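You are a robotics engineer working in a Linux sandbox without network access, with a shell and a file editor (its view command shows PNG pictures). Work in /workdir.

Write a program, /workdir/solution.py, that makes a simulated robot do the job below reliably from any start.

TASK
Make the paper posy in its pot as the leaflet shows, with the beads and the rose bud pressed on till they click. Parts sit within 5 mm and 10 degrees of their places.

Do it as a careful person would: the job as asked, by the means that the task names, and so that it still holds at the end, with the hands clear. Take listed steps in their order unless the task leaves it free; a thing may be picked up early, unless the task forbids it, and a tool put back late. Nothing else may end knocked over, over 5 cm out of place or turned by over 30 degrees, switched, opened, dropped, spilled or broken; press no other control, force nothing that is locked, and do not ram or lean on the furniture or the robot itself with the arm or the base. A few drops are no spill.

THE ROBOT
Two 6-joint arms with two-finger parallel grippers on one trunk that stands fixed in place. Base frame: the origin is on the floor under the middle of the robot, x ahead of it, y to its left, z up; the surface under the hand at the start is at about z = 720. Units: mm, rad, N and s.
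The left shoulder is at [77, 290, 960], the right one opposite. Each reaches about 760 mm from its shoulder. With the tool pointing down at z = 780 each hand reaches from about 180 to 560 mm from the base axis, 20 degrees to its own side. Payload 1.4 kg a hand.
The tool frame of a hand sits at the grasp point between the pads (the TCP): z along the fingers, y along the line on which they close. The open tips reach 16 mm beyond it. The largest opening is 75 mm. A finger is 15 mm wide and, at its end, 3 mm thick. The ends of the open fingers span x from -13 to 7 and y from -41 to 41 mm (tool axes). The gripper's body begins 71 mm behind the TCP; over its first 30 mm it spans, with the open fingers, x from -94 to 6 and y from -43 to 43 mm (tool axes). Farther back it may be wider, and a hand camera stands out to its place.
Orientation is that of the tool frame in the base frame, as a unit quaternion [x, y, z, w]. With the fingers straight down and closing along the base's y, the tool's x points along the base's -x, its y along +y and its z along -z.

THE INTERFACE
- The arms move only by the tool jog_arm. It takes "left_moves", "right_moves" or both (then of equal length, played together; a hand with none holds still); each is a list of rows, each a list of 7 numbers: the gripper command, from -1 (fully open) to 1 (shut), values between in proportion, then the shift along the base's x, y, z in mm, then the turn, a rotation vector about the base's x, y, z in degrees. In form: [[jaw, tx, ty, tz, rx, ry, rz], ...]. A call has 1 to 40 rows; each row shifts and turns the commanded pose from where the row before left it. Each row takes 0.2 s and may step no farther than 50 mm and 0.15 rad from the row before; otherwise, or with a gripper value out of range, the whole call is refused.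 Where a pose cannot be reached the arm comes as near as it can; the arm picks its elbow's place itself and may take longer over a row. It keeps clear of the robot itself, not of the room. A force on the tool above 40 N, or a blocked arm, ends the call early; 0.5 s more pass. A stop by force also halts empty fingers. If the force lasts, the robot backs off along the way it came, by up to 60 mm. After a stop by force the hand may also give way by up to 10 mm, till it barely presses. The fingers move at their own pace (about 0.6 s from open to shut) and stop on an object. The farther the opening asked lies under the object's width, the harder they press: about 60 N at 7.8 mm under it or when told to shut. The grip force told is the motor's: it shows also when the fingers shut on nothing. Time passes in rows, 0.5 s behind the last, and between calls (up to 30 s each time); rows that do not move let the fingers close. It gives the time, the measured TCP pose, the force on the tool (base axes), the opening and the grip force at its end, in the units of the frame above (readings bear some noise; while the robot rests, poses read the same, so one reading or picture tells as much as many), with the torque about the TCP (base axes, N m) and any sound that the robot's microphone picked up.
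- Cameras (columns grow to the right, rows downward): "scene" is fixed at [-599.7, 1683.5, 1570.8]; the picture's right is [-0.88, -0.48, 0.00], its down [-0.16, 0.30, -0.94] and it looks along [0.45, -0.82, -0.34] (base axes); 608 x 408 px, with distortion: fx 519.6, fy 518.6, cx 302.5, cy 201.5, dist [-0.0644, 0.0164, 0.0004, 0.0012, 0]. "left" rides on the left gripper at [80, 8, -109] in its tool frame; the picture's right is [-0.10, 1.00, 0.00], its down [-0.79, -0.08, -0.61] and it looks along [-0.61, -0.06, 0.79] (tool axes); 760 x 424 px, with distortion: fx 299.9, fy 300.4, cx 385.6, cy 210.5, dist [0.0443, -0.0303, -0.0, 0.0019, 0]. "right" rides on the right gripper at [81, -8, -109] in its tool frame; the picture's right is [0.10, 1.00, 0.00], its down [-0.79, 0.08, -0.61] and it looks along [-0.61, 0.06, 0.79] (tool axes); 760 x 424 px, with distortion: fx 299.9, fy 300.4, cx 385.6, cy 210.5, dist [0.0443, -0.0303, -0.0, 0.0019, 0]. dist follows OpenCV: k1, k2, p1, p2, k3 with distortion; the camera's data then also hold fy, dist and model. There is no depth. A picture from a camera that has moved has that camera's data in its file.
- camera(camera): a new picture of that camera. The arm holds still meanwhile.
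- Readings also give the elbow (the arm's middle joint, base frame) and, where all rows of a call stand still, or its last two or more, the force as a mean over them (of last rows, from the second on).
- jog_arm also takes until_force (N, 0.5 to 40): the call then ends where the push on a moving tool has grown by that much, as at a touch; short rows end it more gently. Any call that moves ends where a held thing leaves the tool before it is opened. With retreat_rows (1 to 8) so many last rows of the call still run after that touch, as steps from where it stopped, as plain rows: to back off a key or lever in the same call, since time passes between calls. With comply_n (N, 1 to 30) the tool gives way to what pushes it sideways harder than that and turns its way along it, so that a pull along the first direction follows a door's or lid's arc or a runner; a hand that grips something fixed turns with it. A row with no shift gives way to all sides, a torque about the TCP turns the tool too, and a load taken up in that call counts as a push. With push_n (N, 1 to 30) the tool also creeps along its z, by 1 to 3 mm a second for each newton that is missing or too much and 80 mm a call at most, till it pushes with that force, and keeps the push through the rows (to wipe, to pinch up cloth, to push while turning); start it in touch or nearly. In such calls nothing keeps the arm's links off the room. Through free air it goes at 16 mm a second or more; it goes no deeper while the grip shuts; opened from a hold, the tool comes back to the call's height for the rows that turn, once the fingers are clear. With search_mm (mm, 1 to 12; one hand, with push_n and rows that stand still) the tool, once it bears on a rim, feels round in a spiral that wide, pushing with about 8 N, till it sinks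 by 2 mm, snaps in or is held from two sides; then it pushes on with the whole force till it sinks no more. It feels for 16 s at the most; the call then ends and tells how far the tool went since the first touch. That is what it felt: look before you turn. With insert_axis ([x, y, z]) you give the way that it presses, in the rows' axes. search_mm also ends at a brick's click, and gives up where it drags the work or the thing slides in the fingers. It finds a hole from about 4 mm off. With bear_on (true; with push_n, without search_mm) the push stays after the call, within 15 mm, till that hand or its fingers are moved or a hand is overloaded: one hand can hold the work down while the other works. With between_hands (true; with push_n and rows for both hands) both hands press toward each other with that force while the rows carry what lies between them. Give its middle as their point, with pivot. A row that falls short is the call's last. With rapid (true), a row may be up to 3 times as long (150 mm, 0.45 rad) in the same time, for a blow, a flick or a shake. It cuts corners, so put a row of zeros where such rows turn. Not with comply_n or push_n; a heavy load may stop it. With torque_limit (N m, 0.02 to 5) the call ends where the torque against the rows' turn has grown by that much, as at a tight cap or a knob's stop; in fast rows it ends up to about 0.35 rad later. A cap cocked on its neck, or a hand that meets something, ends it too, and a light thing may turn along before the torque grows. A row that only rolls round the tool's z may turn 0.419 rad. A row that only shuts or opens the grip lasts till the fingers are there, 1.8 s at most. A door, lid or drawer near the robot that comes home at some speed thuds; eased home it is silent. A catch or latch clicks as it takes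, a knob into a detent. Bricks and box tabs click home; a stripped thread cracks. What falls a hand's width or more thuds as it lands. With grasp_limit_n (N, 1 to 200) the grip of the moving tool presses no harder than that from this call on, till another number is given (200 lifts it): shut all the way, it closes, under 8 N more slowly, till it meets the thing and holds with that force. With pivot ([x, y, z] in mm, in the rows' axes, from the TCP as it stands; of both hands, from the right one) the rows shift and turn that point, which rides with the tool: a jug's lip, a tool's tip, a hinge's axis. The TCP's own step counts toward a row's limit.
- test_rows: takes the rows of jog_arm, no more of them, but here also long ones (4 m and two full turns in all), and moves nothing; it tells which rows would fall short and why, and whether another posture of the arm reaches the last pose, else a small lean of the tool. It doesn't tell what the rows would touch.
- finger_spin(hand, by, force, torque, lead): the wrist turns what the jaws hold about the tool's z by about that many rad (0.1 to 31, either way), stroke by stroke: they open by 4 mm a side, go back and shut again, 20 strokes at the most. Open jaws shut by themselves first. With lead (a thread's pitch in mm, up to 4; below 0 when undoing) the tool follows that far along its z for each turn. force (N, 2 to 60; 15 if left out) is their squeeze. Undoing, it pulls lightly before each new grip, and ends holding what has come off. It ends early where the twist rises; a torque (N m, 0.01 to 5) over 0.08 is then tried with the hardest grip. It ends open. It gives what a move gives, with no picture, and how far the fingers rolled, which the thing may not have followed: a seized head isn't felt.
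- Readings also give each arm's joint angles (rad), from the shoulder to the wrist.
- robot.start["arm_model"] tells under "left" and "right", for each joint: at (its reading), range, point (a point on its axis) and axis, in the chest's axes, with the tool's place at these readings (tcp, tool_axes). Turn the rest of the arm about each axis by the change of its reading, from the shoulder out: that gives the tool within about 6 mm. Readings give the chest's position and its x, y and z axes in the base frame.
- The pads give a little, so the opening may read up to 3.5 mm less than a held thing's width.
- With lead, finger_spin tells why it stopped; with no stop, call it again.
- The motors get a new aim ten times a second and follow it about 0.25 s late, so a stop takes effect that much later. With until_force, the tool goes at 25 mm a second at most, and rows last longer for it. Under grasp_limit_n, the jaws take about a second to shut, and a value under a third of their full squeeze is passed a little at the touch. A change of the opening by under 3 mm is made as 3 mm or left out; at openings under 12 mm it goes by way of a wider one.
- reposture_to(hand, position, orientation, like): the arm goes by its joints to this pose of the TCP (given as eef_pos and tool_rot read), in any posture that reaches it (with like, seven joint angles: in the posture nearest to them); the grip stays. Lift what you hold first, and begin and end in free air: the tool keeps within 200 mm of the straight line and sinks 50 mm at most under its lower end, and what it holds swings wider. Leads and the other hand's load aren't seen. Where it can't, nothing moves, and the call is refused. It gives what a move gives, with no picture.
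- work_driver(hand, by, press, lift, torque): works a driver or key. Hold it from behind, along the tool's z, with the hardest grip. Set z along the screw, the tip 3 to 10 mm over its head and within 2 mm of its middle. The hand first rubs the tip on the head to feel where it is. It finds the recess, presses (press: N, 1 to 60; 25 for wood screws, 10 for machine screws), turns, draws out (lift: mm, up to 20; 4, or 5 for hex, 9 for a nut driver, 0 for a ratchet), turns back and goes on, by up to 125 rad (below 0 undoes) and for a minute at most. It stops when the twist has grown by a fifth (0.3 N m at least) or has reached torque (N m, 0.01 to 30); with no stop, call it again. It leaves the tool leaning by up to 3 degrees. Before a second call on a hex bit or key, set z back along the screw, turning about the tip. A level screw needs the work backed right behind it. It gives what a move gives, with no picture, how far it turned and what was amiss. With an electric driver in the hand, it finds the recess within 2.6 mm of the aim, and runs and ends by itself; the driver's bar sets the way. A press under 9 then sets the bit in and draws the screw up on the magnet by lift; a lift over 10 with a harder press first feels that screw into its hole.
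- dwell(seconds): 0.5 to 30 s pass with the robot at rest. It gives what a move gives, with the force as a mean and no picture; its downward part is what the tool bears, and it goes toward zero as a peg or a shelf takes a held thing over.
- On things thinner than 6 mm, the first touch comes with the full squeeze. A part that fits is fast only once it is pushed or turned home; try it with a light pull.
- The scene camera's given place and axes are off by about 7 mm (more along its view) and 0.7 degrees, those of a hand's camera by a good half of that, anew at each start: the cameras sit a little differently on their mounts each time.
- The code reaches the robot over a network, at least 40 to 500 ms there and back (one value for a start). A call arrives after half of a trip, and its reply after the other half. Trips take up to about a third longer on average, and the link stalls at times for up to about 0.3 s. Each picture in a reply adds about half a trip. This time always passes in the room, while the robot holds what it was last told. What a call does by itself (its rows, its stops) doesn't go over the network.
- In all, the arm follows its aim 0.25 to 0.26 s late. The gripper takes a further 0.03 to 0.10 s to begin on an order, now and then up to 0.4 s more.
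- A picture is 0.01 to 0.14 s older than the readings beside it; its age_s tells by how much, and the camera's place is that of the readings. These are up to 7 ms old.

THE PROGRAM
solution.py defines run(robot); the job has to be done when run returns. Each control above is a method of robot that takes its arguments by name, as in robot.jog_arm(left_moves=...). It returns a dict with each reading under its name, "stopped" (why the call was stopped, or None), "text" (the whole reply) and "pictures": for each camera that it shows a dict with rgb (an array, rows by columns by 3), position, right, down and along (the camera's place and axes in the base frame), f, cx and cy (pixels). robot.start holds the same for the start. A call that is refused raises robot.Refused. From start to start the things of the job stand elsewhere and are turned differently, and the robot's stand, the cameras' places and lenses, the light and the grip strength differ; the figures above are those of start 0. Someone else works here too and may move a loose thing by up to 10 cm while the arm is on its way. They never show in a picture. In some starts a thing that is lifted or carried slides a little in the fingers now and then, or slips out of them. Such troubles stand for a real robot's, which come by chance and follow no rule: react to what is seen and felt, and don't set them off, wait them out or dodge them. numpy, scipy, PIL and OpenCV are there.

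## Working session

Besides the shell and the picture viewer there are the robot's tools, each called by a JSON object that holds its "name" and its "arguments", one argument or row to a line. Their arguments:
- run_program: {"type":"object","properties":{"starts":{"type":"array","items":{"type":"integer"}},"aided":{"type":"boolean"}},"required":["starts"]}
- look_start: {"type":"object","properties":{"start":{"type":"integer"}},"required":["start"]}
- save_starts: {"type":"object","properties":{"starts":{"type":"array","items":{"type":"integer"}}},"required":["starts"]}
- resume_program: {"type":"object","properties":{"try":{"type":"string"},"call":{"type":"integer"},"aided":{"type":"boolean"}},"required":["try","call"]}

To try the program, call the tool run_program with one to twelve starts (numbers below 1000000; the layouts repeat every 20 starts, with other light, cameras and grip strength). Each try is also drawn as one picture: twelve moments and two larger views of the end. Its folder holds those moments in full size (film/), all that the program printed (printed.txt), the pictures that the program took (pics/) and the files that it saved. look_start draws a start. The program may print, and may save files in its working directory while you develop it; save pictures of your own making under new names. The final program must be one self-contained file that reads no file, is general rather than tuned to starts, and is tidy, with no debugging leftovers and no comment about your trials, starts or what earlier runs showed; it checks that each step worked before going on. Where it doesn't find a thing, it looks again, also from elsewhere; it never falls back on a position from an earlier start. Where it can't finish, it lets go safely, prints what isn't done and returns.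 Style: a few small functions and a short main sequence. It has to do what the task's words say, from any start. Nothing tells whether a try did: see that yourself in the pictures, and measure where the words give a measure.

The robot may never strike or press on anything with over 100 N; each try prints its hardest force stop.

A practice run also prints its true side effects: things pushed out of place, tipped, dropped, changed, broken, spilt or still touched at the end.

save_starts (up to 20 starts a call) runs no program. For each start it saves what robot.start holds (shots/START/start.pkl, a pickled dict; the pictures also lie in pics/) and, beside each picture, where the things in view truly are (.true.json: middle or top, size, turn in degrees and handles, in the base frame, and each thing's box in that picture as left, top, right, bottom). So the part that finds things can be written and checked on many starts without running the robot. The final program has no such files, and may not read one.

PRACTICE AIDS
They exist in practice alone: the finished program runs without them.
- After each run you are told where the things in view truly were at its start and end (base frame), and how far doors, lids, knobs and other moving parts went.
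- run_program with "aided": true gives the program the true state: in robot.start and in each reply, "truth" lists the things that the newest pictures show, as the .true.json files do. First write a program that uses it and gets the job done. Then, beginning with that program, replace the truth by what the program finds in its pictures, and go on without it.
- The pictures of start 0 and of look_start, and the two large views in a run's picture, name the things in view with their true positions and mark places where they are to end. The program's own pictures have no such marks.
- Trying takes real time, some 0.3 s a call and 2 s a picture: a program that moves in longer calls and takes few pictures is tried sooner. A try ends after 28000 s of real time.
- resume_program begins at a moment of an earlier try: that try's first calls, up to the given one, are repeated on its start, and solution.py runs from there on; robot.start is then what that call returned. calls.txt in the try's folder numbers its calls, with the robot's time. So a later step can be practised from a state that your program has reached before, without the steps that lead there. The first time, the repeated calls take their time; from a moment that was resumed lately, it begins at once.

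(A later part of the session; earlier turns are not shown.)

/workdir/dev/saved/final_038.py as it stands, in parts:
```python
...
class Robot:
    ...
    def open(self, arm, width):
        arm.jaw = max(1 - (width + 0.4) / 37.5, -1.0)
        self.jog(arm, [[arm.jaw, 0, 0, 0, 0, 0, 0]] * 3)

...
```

View /workdir/view/strip77.png

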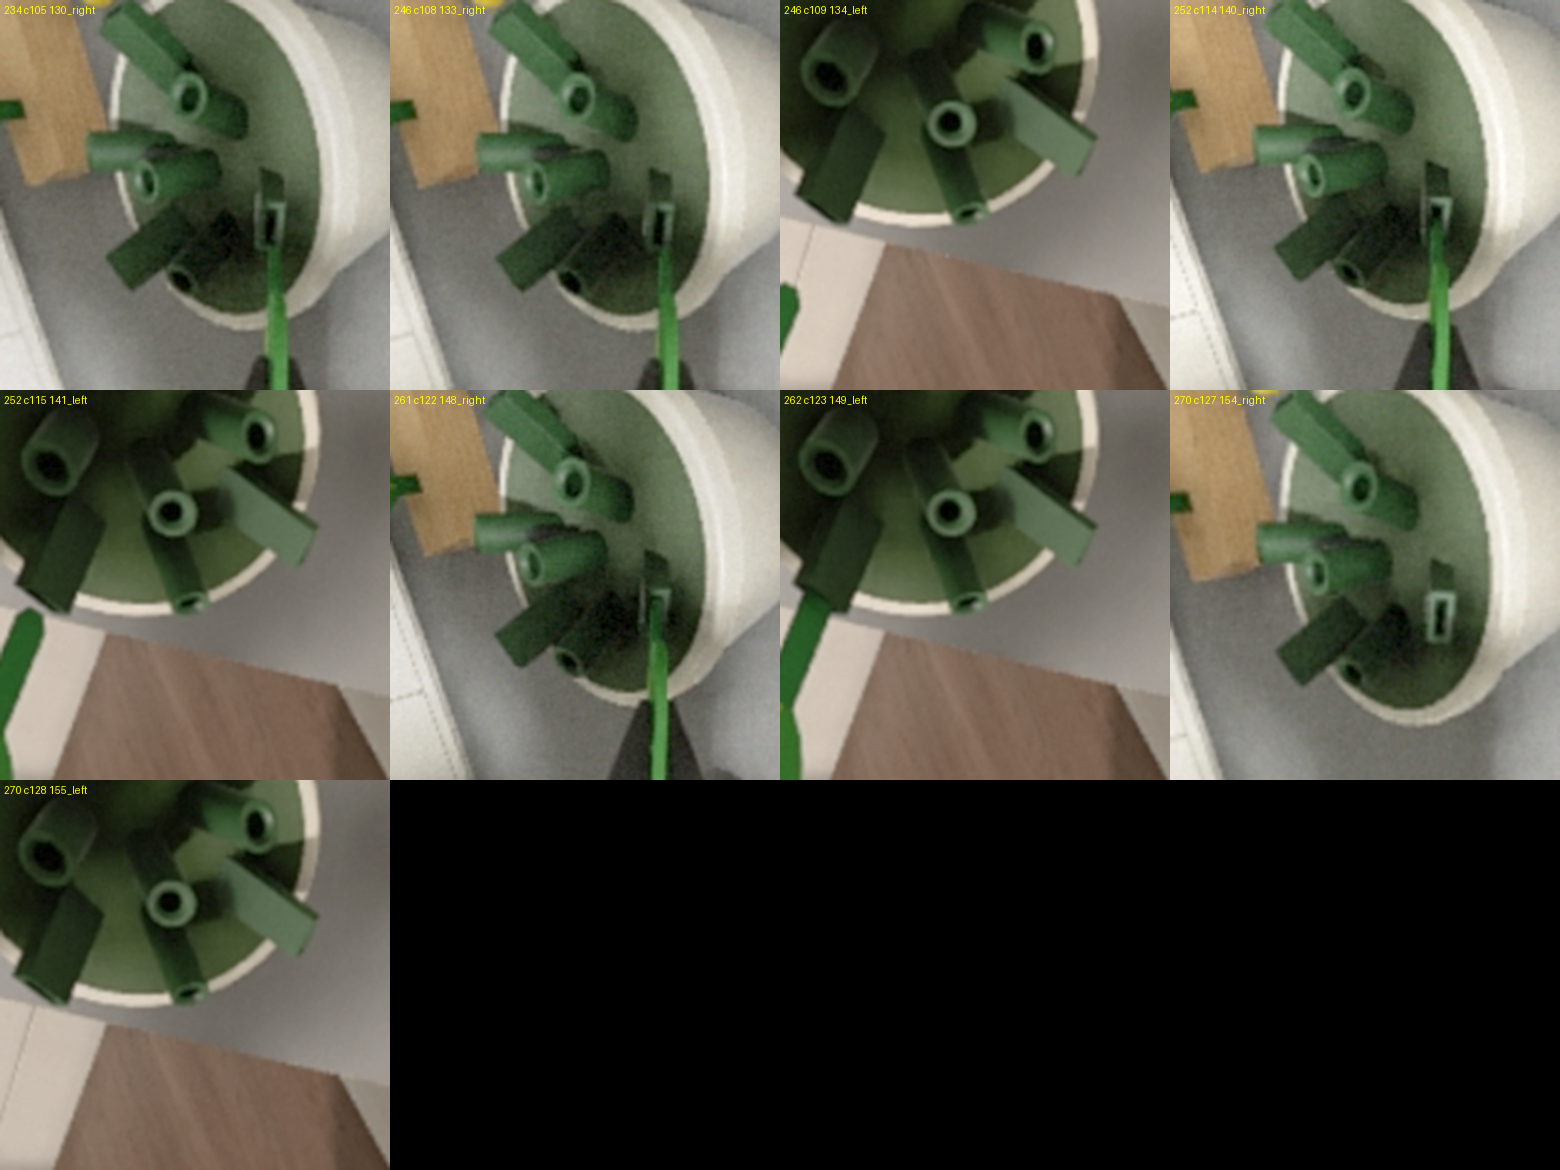

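```bash
cd /workdir; export OMP_NUM_THREADS=1 OPENBLAS_NUM_THREADS=1; python tools/strip_pics.py runs/038_start68 1684 1686 378,-87,920 32 390; cp view/strip.png view/a.png; python tools/strip_pics.py runs/038_start68 1743 1830 378,-87,925 32 390; python - <<'E'
from PIL import Image
a,b=Image.open('view/a.png'),Image.open('view/strip.png')
b.paste(a.crop((0,0,780,390)),(780,780)); b.save('view/strip68.png')
E
python tools/strip_pics.py runs/038_start120 735 862 476,-416,756 80 195; cp view/strip.png view/strip120.png
cat > solution.py <<'E'
import numpy as np
def run(robot):
    def tell(tag, r):
        print(tag, np.round(r["right_eef_pos"],1), r["right_width"], r["right_grip_force"], r["right_force"], np.round(r["right_tool_rot"],3), r["text"][-120:] if "sound" in r["text"] or "heard" in r["text"] else "")
    def jaw(w): return 1-(w+0.4)/37.5
    def look():
        robot.camera(camera="left"); robot.camera(camera="right")
    tell("start", robot.start); look()
    tell("open", robot.jog_arm(right_moves=[[jaw(5),0,0,0,0,0,0]]*3)); look()
    a=np.array([np.cos(np.radians(151))*np.sin(np.radians(48)),np.sin(np.radians(151))*np.sin(np.radians(48)),np.cos(np.radians(48))])
    for k in range(3):
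        tell("back", robot.jog_arm(right_moves=[[jaw(5),*(a*5),0,0,0]]*2+[[jaw(5),0,0,0,0,0,0]]*2)); look()
E
grep -n "^FLAT_SOCKETS" -A2 dev/saved/final_038.py | cut -c1-200; grep -n "^def plan_move" -A50 dev/saved/final_038.py | cut -c1-170
```

```text
2
10
14
176:FLAT_SOCKETS = [about(Z, 120 * k + 60) @ shift(43.2, 0, 78.5) @ about(Y, 44) for k in range(3)]
177-
178-
1489:def plan_move(scene, thing, goals, way=None, lengths=None, grip=None):
1490-    """The best way to take a thing and to let it go at one of the goals, which it nears down the way or which are on
1491-    the table; or None. A thing whose pose isn't known counts as free to take."""
1492-    grip, best = grip or GRIPS[thing.form], None
1493-    space = scene.space([thing], tight=grip.awkward)
1494-    for arm in scene.robot.arms:
1495-        holds, merits, openings = picks(scene, thing, arm, grip)
1496-        if not len(holds):
1497-            continue
1498-        tools = goals @ holds[:, None]
1499-        if way is None:
1500-            puts = ease(space, arm, tools, grip.width + 10, grip.ways(scene.bench[:3, 2], tools), grip.lengths)
1501-        else:
1502-            puts = ease(space, arm, tools, grip.width + 4, way, lengths)
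1503-        merit = np.minimum(merits[:, None], puts) + 0.4 * merits[:, None] + 0.2 * puts
1504-        k, g = np.unravel_index(np.where(puts > 0, merit, -99).argmax(), merit.shape)
1505-        if puts[k, g] > 0 and (best is None or merit[k, g] > best.merit):
1506-            best = Plan(arm, grip, holds[k], openings[k], goals[g], merit[k, g])
1507-    return best
1508-
1509-
1510-def plan_fit(scene, thing, seat):
1511-    """The best way to bring a thing to its seat, with as little drop as the fingers leave room for; or None."""
1512-    plans = []
1513-    for drop in seat.drops:
1514-        plan = plan_move(scene, thing, seat.goals(drop), seat.pose[:3, 2], (8, 20, seat.entry + 20 - drop))
1515-        if plan is not None:
1516-            plan.merit -= 0.5 * (drop - seat.drops[0])
1517-            plans.append(plan)
1518-            if plan.merit > FAIR:
1519-                break
1520-    return max(plans, key=lambda plan: plan.merit, default=None)
1521-
1522-
1523-def merit_of(plan):
1524-    return -50 if plan is None else plan.merit
1525-
1526-
1527-def pair_off(scene, things, seats):
1528-    """The pairs of thing and seat that are easiest all told, each with its plan; the easiest pair comes first."""
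1529-    plans = {(thing, seat): plan_fit(scene, thing, seat) for thing in things for seat in seats}
1530-    pairs = max((list(zip(things, order)) for order in itertools.permutations(seats)),
1531-                key=lambda pairs: sum(min(merit_of(plans[pair]), FAIR) + 0.1 * merit_of(plans[pair]) for pair in pairs))
1532-    return [(*pair, plans[pair]) for pair in sorted(pairs, key=lambda pair: -merit_of(plans[pair]))]
1533-
1534-
1535-FAIR = 13
1536-
1537-
1538-@functools.lru_cache(None)
1539-def attitudes():
```

{"name": "resume_program", "arguments": {
  "try": "038_start77",
  "call": 124
}}

```text
start 77: the program ran to its end; ended at 275 s after 14 calls; force stops 0; side effects: py leaf1 is still touched; picture: runs/039_start77/film.png
truly, at the start (base frame, mm): posy pot middle [559.0, -60.0, 763.0], turned 157.0 degrees; paper leaf middle [539.0, -157.0, 782.0], turned 0.0 degrees; paper leaf middle [539.0, -223.0, 782.0], turned 0.0 degrees; paper leaf middle [539.0, -289.0, 782.0], turned 0.0 degrees; short stem middle [540.0, 252.0, 770.0], turned -90.0 degrees; star flower middle [391.0, 167.0, 728.0], turned -29.0 degrees; short stem middle [540.0, 202.0, 770.0], turned -90.0 degrees; star flower middle [630.0, -351.0, 728.0], turned -93.0 degrees; short stem middle [540.0, 152.0, 770.0], turned -90.0 degrees; star flower middle [341.0, -123.0, 728.0], turned 27.0 degrees; long stem middle [540.0, 102.0, 791.0], turned -90.0 degrees; rose calyx middle [625.0, 259.0, 725.0], turned 11.0 degrees; large petal cup middle [354.0, 257.0, 733.0], turned -171.0 degrees; middle petal cup middle [418.0, 13.0, 733.0], turned -169.0 degrees; small petal cup middle [595.0, -204.0, 732.0], turned 145.0 degrees; yellow bead middle [493.0, -189.0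, 727.0], turned -41.0 degrees
truly, at the end (base frame, mm): posy pot middle [394.0, -103.0, 763.0], turned 121.0 degrees; paper leaf middle [539.0, -157.0, 782.0], turned 0.0 degrees; paper leaf middle [334.0, -71.0, 822.0], turned -29.0 degrees; paper leaf middle [539.0, -289.0, 782.0], turned 0.0 degrees; short stem middle [540.0, 252.0, 770.0], turned -90.0 degrees; star flower middle [391.0, 167.0, 728.0], turned -29.0 degrees; short stem middle [540.0, 202.0, 770.0], turned -90.0 degrees; star flower middle [630.0, -351.0, 728.0], turned -93.0 degrees; short stem middle [540.0, 152.0, 770.0], turned -90.0 degrees; star flower middle [435.0, -243.0, 728.0], turned 0.0 degrees; long stem middle [540.0, 102.0, 791.0], turned -90.0 degrees; large petal cup middle [354.0, 257.0, 733.0], turned -171.0 degrees; middle petal cup middle [418.0, 13.0, 733.0], turned -169.0 degrees; small petal cup middle [595.0, -204.0, 732.0], turned 145.0 degrees; yellow bead middle [493.0, -189.0, 727.0], turned -41.0 degrees; yellow bead middle [328.0, 77.0, 727.0], turned 136.0 degrees
start [314.7 -58.1 839.4] 1.2 26.9 [-0.9, 0.3, 1.7] [-0.436  0.812 -0.312  0.23 ] 
open [314.9 -58.5 839.2] 4.8 0.0 [-1.3, -0.8, 0.5] [-0.437  0.812 -0.312  0.229] 
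back [308.4 -58.1 842.1] 4.8 0.1 [0.8, -0.3, -1.4] [-0.439  0.811 -0.315  0.223] 
back [301.  -55.  848.2] 4.8 0.0 [0.5, -0.4, -1.4] [-0.439  0.811 -0.315  0.223] 
back [296.7 -51.5 855.1] 4.8 0.0 [0.3, -1.8, -1.3] [-0.439  0.811 -0.315  0.223]
```

```bash
cd /workdir; cp solution.py dev/probe_leaf.py; cp dev/saved/final_038.py solution.py; ls runs | tail -1
```

```text
039_start77
```

View /workdir/view/strip68.png

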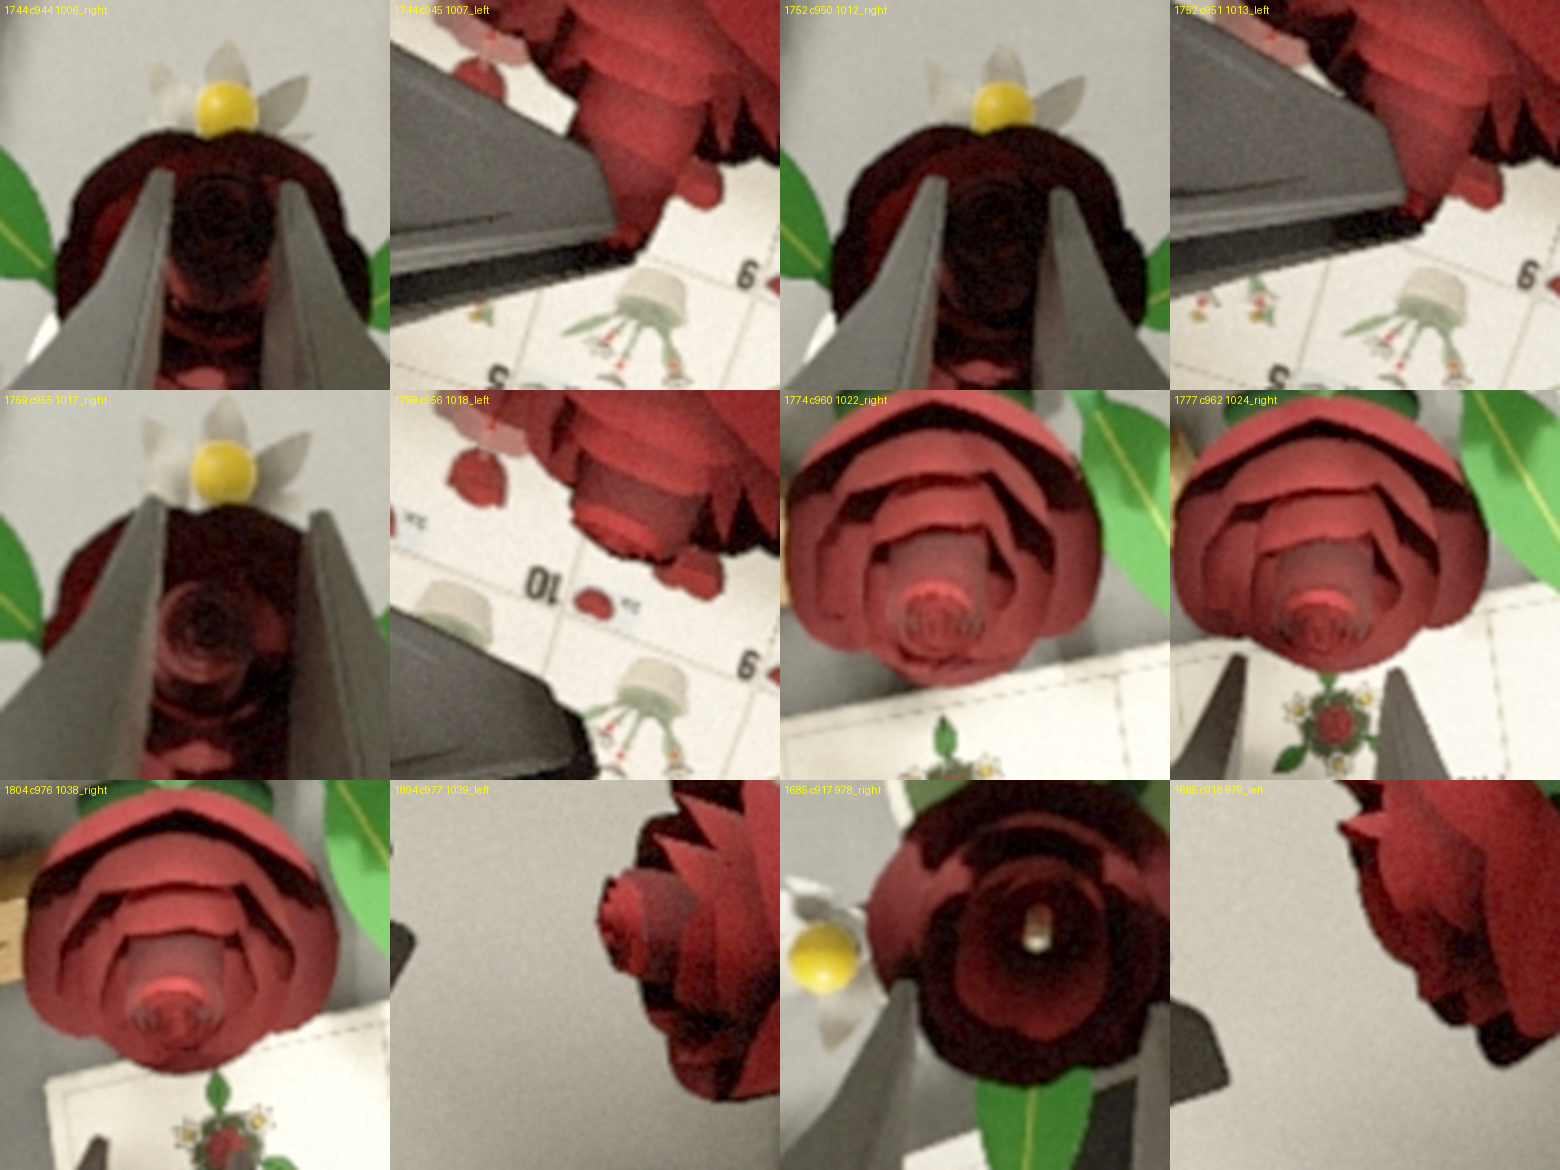

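View /workdir/view/strip120.png

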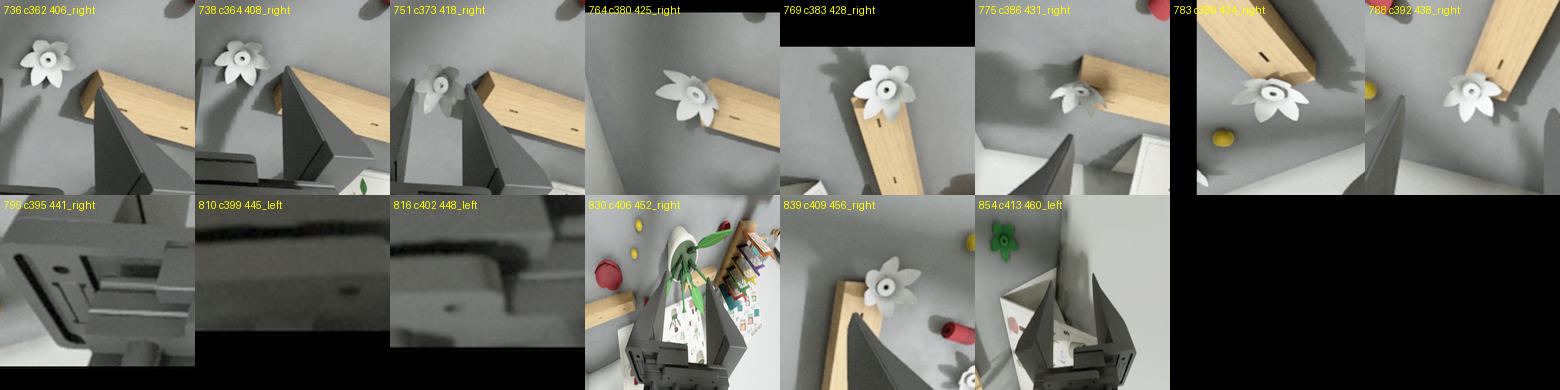

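```bash
cd /workdir; cat > solution.py <<'E'
import numpy as np
def run(robot):
    def tell(tag, r):
        print(tag, np.round(r["right_eef_pos"],1), r["right_width"], r["right_grip_force"], r["right_force"])
        return r["right_width"]
    def jaw(w): return 1-(w+0.4)/37.5
    def look():
        robot.camera(camera="left"); robot.camera(camera="right")
    tell("start", robot.start); print(robot.start["text"][-300:]); look()
    for k in range(2):
        tell("open", robot.jog_arm(right_moves=[[jaw(31.6),0,0,0,0,0,0]]*3))
        w=tell("rise", robot.jog_arm(right_moves=[[jaw(31.6),0,0,4.5-k,0,0,0]]*2+[[jaw(31.6),0,0,0,0,0,0]]*2))
        tell("narrow", robot.jog_arm(right_moves=[[jaw(w-4.5),0,0,0,0,0,0]]*3)); look()
    tell("open", robot.jog_arm(right_moves=[[jaw(31.6),0,0,0,0,0,0]]*3))
    tell("rise", robot.jog_arm(right_moves=[[jaw(31.6),0,0,5,0,0,0]]*4+[[jaw(31.6),0,0,0,0,0,0]]*2))
E
```

```text
(no output)
```

{"name": "resume_program", "arguments": {
  "try": "038_start68",
  "call": 908
}}

```text
start 68: the program ran to its end; ended at 1686 s after 14 calls; force stops 0; side effects: py inner broken; picture: runs/040_start68/film.png
truly, at the start (base frame, mm): posy pot middle [503.0, -96.0, 763.0], turned -168.0 degrees; paper leaf middle [489.0, -207.0, 782.0], turned 0.0 degrees; paper leaf middle [489.0, -273.0, 782.0], turned 0.0 degrees; paper leaf middle [489.0, -339.0, 782.0], turned 0.0 degrees; short stem middle [490.0, 202.0, 770.0], turned -90.0 degrees; star flower middle [545.0, -363.0, 728.0], turned -78.0 degrees; short stem middle [490.0, 152.0, 770.0], turned -90.0 degrees; star flower middle [353.0, -364.0, 728.0], turned -122.0 degrees; short stem middle [490.0, 102.0, 770.0], turned -90.0 degrees; star flower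 middle [442.0, -331.0, 728.0], turned 114.0 degrees; long stem middle [490.0, 52.0, 791.0], turned -90.0 degrees; rose calyx middle [392.0, 169.0, 725.0], turned -32.0 degrees; large petal cup middle [339.0, 58.0, 733.0], turned -177.0 degrees; middle petal cup middle [364.0, -94.0, 733.0], turned -152.0 degrees; small petal cup middle [385.0, -252.0, 732.0], turned 8.0 degrees; yellow bead middle [543.0, 86.0, 727.0], turned -94.0 degrees
truly, at the end (base frame, mm): posy pot middle [377.0, -89.0, 763.0], turned 3.0 degrees; paper leaf middle [435.0, -52.0, 821.0], turned 33.0 degrees; paper leaf middle [380.0, -158.0, 821.0], turned 93.0 degrees; paper leaf middle [316.0, -57.0, 821.0], turned -27.0 degrees; short stem middle [375.0, -50.0, 823.0], turned 6.0 degrees; star flower middle [427.0, -115.0, 858.0], turned -21.0 degrees; short stem middle [344.0, -110.0, 823.0], turned 177.0 degrees; star flower middle [330.0, -119.0, 858.0], turned -159.0 degrees; short stem middle [411.0, -107.0, 823.0], turned -119.0 degrees; star flower middle [374.0, -33.0, 858.0], turned 97.0 degrees; long stem middle [377.0, -89.0, 848.0], turned -117.0 degrees; rose calyx middle [377.0, -91.0, 890.0], turned -81.0 degrees; large petal cup middle [377.0, -89.0, 902.0], turned 173.0 degrees; middle petal cup middle [377.0, -89.0, 906.0], turned -106.0 degrees; small petal cup middle [377.0, -89.0, 909.0], turned 168.0 degrees; yellow bead middle [329.0, -120.0, 862.0], turned 155.0 degrees
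start [377.7 -97.8 934.6] 25.7 7.1 [1.6, 0.4, -0.1]
th: 25.7
right_grip_force: 7.1
right_joint angles: [0.724, 0.284, 0.0, 1.707, 1.079, 1.674, -1.868]
right_elbow: [131.1, -238.0, 1212.9]
right joints allow a turn about the tool's z of: [4.014, -0.175]
chest position: [0.2, -0.2, 960.1]
chest axes: [[1.0, 0.0, 0.0], [0.0, 1.0, 0.0], [0.0, 0.0, 1.0]]
open [377.5 -97.7 934.5] 31.6 0.0 [1.4, 1.3, 0.7]
rise [377.2 -98.3 940.9] 31.6 0.1 [-0.5, 0.0, -1.8]
narrow [377.2 -98.4 941.7] 28.6 0.1 [0.0, 0.6, -1.2]
open [377.3 -98.4 942.7] 31.6 0.0 [2.1, 1.1, -1.1]
rise [376.7 -98.9 947. ] 31.6 0.0 [-0.9, 0.2, -0.1]
narrow [377.4 -98.2 950.1] 27.5 0.1 [-0.6, -0.6, -0.3]
open [377.6 -98.5 950.1] 31.6 0.0 [-1.3, 0.0, 0.4]
rise [378.  -97.9 968.2] 31.6 0.0 [-1.0, -0.2, -1.4]
```

```bash
cd /workdir; cp solution.py dev/probe_cup.py; cp dev/saved/final_038.py solution.py; ls runs | tail -1
```

```text
040_start68
```

```bash
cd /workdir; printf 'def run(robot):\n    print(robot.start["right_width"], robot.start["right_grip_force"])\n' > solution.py
```

```text
(no output)
```

{"name": "resume_program", "arguments": {
  "try": "038_start68",
  "call": 908
}}

```text
start 68: the program ran to its end; ended at 1674 s after 0 calls; force stops 0; side effects: py inner broken; py inner is still touched; picture: runs/041_start68/film.png
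truly, at the start (base frame, mm): posy pot middle [503.0, -96.0, 763.0], turned -168.0 degrees; paper leaf middle [489.0, -207.0, 782.0], turned 0.0 degrees; paper leaf middle [489.0, -273.0, 782.0], turned 0.0 degrees; paper leaf middle [489.0, -339.0, 782.0], turned 0.0 degrees; short stem middle [490.0, 202.0, 770.0], turned -90.0 degrees; star flower middle [545.0, -363.0, 728.0], turned -78.0 degrees; short stem middle [490.0, 152.0, 770.0], turned -90.0 degrees; star flower middle [353.0, -364.0, 728.0], turned -122.0 degrees; short stem middle [490.0, 102.0, 770.0], turned -90.0 degrees; star flower middle [442.0, -331.0, 728.0], turned 114.0 degrees; long stem middle [490.0, 52.0, 791.0], turned -90.0 degrees; rose calyx middle [392.0, 169.0, 725.0], turned -32.0 degrees; large petal cup middle [339.0, 58.0, 733.0], turned -177.0 degrees; middle petal cup middle [364.0, -94.0, 733.0], turned -152.0 degrees; small petal cup middle [385.0, -252.0, 732.0], turned 8.0 degrees; yellow bead middle [543.0, 86.0, 727.0], turned -94.0 degrees
truly, at the end (base frame, mm): posy pot middle [377.0, -89.0, 763.0], turned 3.0 degrees; paper leaf middle [435.0, -52.0, 821.0], turned 33.0 degrees; paper leaf middle [380.0, -158.0, 821.0], turned 93.0 degrees; paper leaf middle [316.0, -57.0, 821.0], turned -27.0 degrees; short stem middle [375.0, -50.0, 823.0], turned 6.0 degrees; star flower middle [427.0, -115.0, 858.0], turned -21.0 degrees; short stem middle [344.0, -110.0, 823.0], turned 177.0 degrees; star flower middle [330.0, -119.0, 858.0], turned -159.0 degrees; short stem middle [411.0, -107.0, 823.0], turned -119.0 degrees; star flower middle [374.0, -33.0, 858.0], turned 97.0 degrees; long stem middle [377.0, -89.0, 848.0], turned -117.0 degrees; rose calyx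 middle [377.0, -91.0, 890.0], turned -81.0 degrees; large petal cup middle [377.0, -89.0, 902.0], turned 173.0 degrees; middle petal cup middle [377.0, -89.0, 906.0], turned -106.0 degrees; small petal cup middle [377.0, -90.0, 917.0], turned 168.0 degrees; yellow bead middle [329.0, -120.0, 862.0], turned 155.0 degrees
25.7 7.1
```

```bash
cd /workdir; cp dev/saved/final_038.py solution.py; export OMP_NUM_THREADS=1; python tools/strip_pics.py runs/038_start68 1604 1622 385,-252,740 45 390; cp view/strip.png view/a.png; python tools/strip_pics.py runs/038_start68 1630 1667 378,-87,935 40 390; python - <<'E'
from PIL import Image
a,b=Image.open('view/a.png'),Image.open('view/strip.png')
W=Image.new('RGB',(1560,390+b.height)); W.paste(a,(0,0)); W.paste(b,(0,390)); W.save('view/strip68.png')
E
grep -h -i -E "grip.*(cup|small)|(cup|small).*(grip|open)" runs/02[4-9]*/printed.txt runs/030*/printed.txt | head -40 | cut -c1-160
```

```text
3
7
```

View /workdir/view/strip68.png

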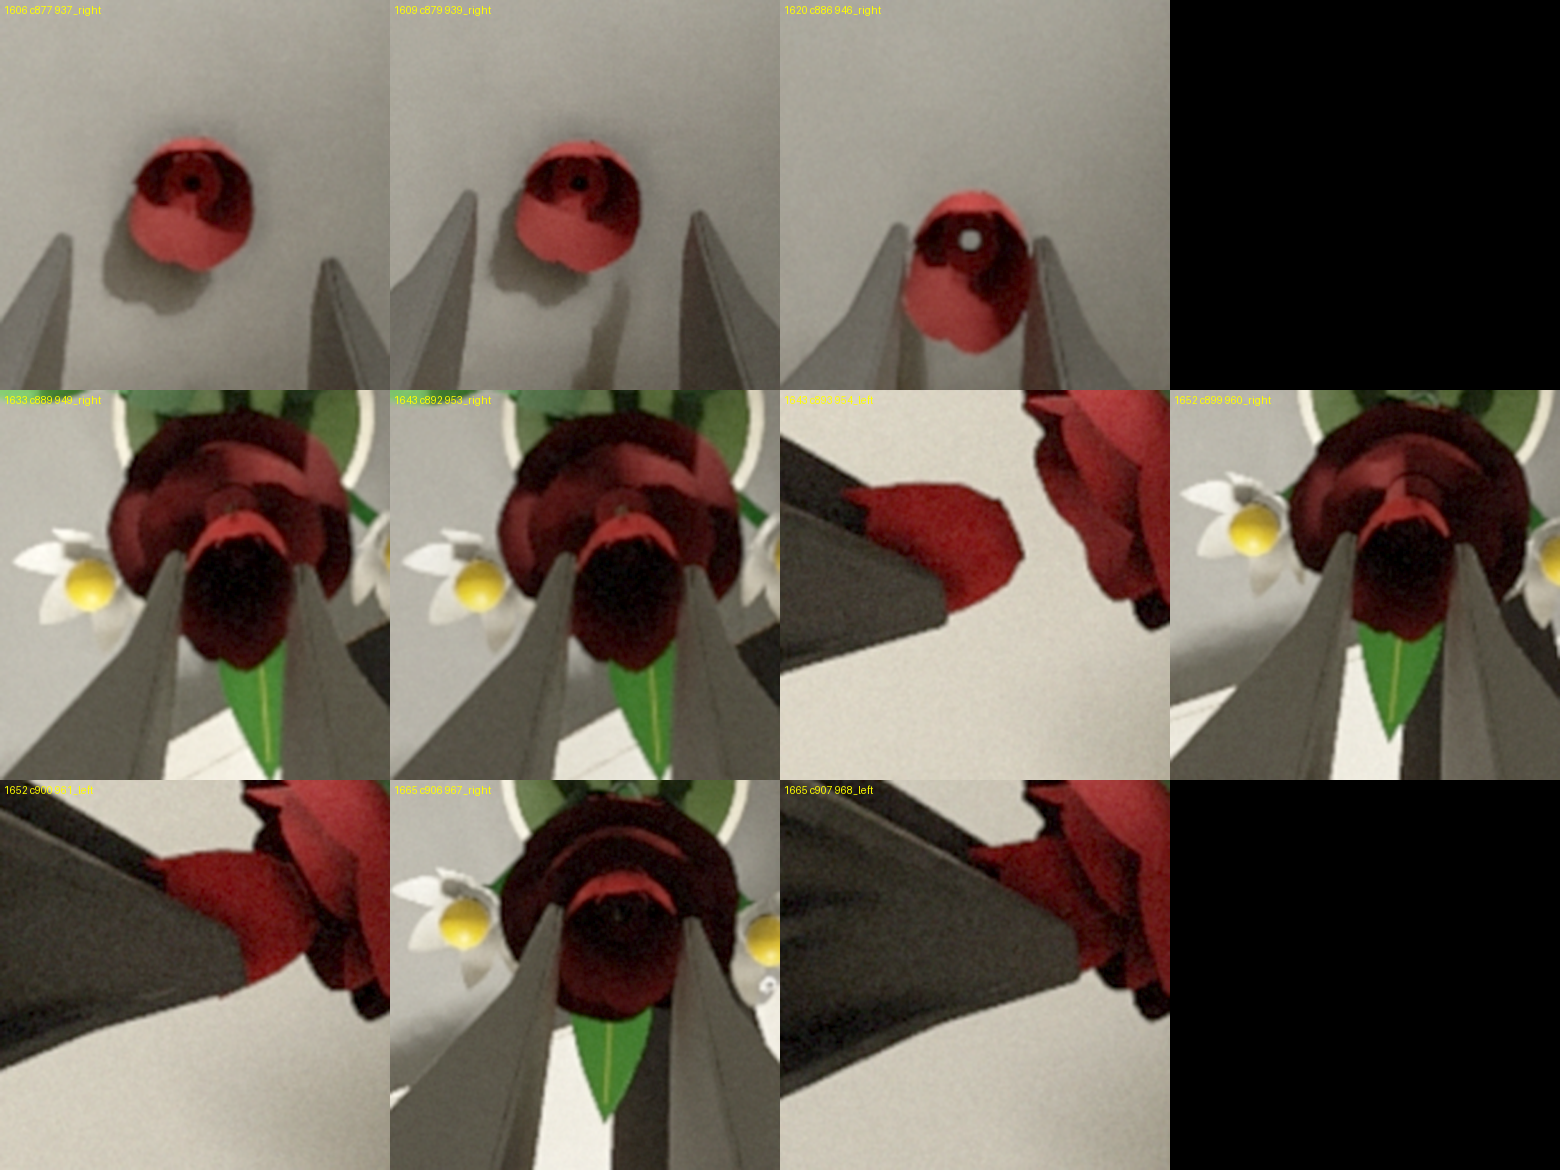

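```bash
cd /workdir; grep -n "isn't to be found" solution.py; grep -n "^def seek" -A48 solution.py | cut -c1-170; grep -n "^def spot" -A30 solution.py | cut -c1-170; grep -n "def lay" -A12 solution.py | cut -c1-170; grep -n "RACK" solution.py | cut -c1-170; grep -n "^def " solution.py | sed -n 45,110p | tr '\n' ' '; grep -h "small" runs/030_start*/printed.txt | head -20 | cut -c1-170
```

```text
1738:    raise Trouble(f"the {thing.name} isn't to be found")
1725:def seek(scene, thing, views=()):
1726-    """Looks for a thing from new places: round where it last was, then all over the table."""
1727-    if thing not in scene.loose:
1728-        raise Trouble(f"a {thing.name} has gone from its place")
1729-    views, new = list(views), []
1730-    spots = list(scene.spots(thing, views, 2)) if views else [(inverse(scene.bench) @ thing.last)[:2, 3]] * 3
1731-    for spot in spots + LOOKOUTS:
1732-        try:
1733-            new.append(overlook(scene, carry(scene.bench, [*spot, 0]), new))
1734-        except Trouble:
1735-            continue
1736-        if len(views + new) > 1 and scene.find(thing, views + new):
1737-            return
1738-    raise Trouble(f"the {thing.name} isn't to be found")
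1739-
1740-
1741-LOOKOUTS = [(70, -300), (-130, -300), (70, 0), (70, 250), (-130, 220), (-130, -40), (190, -310), (190, 300)]
1742-
1743-
1744-def confirm(scene, thing, views, twists):
1745-    """Fits the thing to the views; it is in doubt if they should show it there and don't."""
1746-    local = thing.local
1747-    support = scene.search(thing, views, twists, 0.33, least=SURE)
1748-    if support < 0.2 and thing.shown:
1749-        doubt(scene, thing, local)
1750-
1751-
1752-def doubt(scene, thing, local):
1753-    """Takes back the fit of a thing that isn't seen; one that lay on the table counts as lost."""
1754-    thing.local, thing.doubts = local, thing.doubts + 1
1755-    if thing.parent is scene.racks and thing in scene.loose:
1756-        thing.lose()
1757-    raise Trouble(f"the {thing.name} isn't where it should be")
1758-
1759-
1760-def look_again(scene, thing):
1761-    """Checks from two other sides whether a part is still in its rack or in the posy."""
1762-    views = []
1763-    for _ in range(2):
1764-        views.append(overlook(scene, thing.centre, views, (170, 220, 280)))
1765-        check_pot(scene, views[-1])
1766-    support = scene.search(thing, views, HEIGHTS, 0.33, least=SURE)
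1767-    thing.doubts = 0
1768-    if support < 0.15 and thing.shown:
1769-        thing.lose()
1770-
1771-
1772-def check_pot(scene, view):
1773-    if best_views([view], carry(scene.pot.pose, 30 * Z), 1):
1168:    def lay(self, thing, place):
1169-        thing.attach(self.racks, place, LYING_GIVE, pose(carry(place, thing.middle), self.bench[:3, :3]))
1170-
1171-    def screens(self, view, point, radius, without=()):
1172-        """The triangles of the things that may stand between a view and a ball round the point."""
1173-        line, found = point - view.eye, [LEAFLET.triangles(self.leaflet)]
1174-        for thing in self.placed(without):
1175-            nearest = view.eye + line * np.clip((thing.centre - view.eye) @ line / (line @ line), 0, 1)
1176-            if np.linalg.norm(thing.centre - nearest) < thing.radius + radius:
1177-                found.append(thing.shape.triangles(thing.pose))
1178-        return found
1179-
1180-    def fit_lying(self, thing, views, spot):
--
1913:def lay_down(scene, arm):
1914-    """Puts what the hand holds on a free spot of the table, however it sits in the fingers."""
1915-    thing, up = arm.held, scene.bench[:3, 2]
1916-    places, room = room_on_table(scene, [thing])
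1917-    costs = abs(distance_from(arm, places[:, :3, 3]) - 370) - 3 * np.minimum(room - thing.radius, 70)
1918-    points, space = np.r_[arm.carried, gripper(round(arm.opening)).corners], scene.space([thing])
1919-    tools = [aimed((0, 0, 0), yaw, pitch) for yaw in range(-90, 91, 30) for pitch in (0, 15, 30)]
1920-    tools = np.array([shift(z=1 - carry(tool, points)[:, 2].min()) @ tool for tool in tools])
1921-    tools = np.concatenate([place @ tools for place in spread_out(places, costs, 40, 10)])
1922-    tool = tools[ease(space, arm, shift(z=2) @ tools, arm.grip.width + 10, up, SET_DOWN).argmax()]
1923-    go(scene, arm, arm.reach(pose(up * LIFT) @ tool))
1924-    scene.robot.settle(arm, tool, 1.5, tries=3)
1925-    thing.lose()
204:POT, RACKS, LEAF, BEAD = pot(), racks(), leaf(), bead()
1078:RACKED = [(LEAF, t) for t in LEAF_PLACES] + list(zip([SHORT_STEM] * 3 + [LONG_STEM], STEM_PLACES))
1087:    for _, t in RACKED:
1092:    sightings = [(shape, view, lambda x, t=t: nudge(rough, x) @ t, ()) for shape, t in RACKED
1096:    sightings += [(RACKS, view, lambda x: nudge(rough, x), ()) for view in views]
1136:        self.racks = new("racks", RACKS).attach(None, self.bench)
1137:        racked = [new("leaf" if shape is LEAF else "stem", shape).attach(self.racks, self.bench @ t, RACKED_GIVE)
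1138:                  for shape, t in RACKED]
1206:        known += [*carry(self.bench, RACKS.corners).reshape(2, -1, 3), carry(self.leaflet, LEAFLET_FACE)]
1344:RACKED_GIVE, LYING_GIVE = (0.8, 0.8, 0.4, 0.25, 0.25, 0.2), (2.5, 2.5, 1, 0, 0, 6)
2140:            thing.attach(scene.racks, seat.pose, RACKED_GIVE)
849:def furniture(bench, leaflet): 898:def sweep(arm, corners, step=22.0): 914:def straight(arm, a, b, step=5.0): 921:def aimed(place, yaw, pitch, lean=0): 926:def home(arm): 930:def detour(arm, joints, dice): 939:def route(space, arm, goal, effort=500): 978:def survey(robot): 1045:def level_map(views, stains, frame, xs, ys, known=()): 1062:def peaks(scores, apart, count): 1067:def best_views(views, point, count, screens_for=lambda view: ()): 1081:def find_bench(views): 1103:def find_leaflet(bench, views, landmarks): 1117:def band_shade(place, view): 1442:def ease(space, arm, tools, opening, way, lengths): 1458:def picks(scene, thing, arm, grip): 1480:def easiest_grip(scene, thing): 1489:def plan_move(scene, thing, goals, way=None, lengths=None, grip=None): 1510:def plan_fit(scene, thing, seat): 1523:def merit_of(plan): 1527:def pair_off(scene, things, seats): 1539:def attitudes(): 1544:def viewpoints(arm, point, distances): 1555:def plan_view(scene, arm, marks, cost, without=(), postures=(), distances=(150, 190, 240, 300)): 1573:def distance_from(arm, places): 1577:def room_on_table(scene, without): 1587:def spread_out(places, costs, apart, count): 1597:def plan_free_fit(scene, thing, seat): 1604:def plan_relay(scene, thing, onward=None): 1627:def hook(thing, yaw, pitch, roll): 1635:def plan_drag(scene, thing): 1663:def travel(scene, arm, goal, effort=500): 1673:def go(scene, arm, goal): 1683:def parked(arm): 1687:def park(scene, arm): 1692:def spread(scene, arm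, width): 1701:def move_to_view(scene, arm, options): 1709:def overlook(scene, point, views, distances=(260, 330, 420)): 1725:def seek(scene, thing, views=()): 1744:def confirm(scene, thing, views, twists): 1752:def doubt(scene, thing, local): 1760:def look_again(scene, thing): 1772:def check_pot(scene, view): 1777:def check_neighbours(scene, view, thing): 1787:def check_bud(scene, view): 1795:def offsets(*ranges): 1817:def grips(arm, grip): 1822:def sight(scene, thing, view): 1834:def take(scene, thing, plan): 1864:def lift(scene, arm, step): 1871:def let_go(scene, arm, way, length, spare=3): 1880:def set_down(scene, arm, goal, height): 1898:def fetch(scene, thing, plan, height=LIFT): 1905:def shift_to(scene, thing, plan): 1913:def lay_down(scene, arm): 1929:def drag(scene, thing): 1949:def relay(scene, thing, onward=None): 1969:def press(robot, arm, tool, axis): 2121:def fit_on(scene, thing, seat, plan): 2129:def put_back(scene, arm): 2145:def bring_home(scene, thing, seat): 2161:def steps_of(scene): 2179:def rehearse(scene, steps): 2193:def choose_pot_place(scene, steps): 2214:def recover(scene): 2233:def attempt(scene, action): Not in place: leaf, leaf, leaf, stem, stem, stem, star flower, star flower, star flower, bead, bead, bead, stem, calyx, large cup, middle cup, small cup, bud.
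Not in place: calyx, large cup, middle cup, small cup, bud.
```

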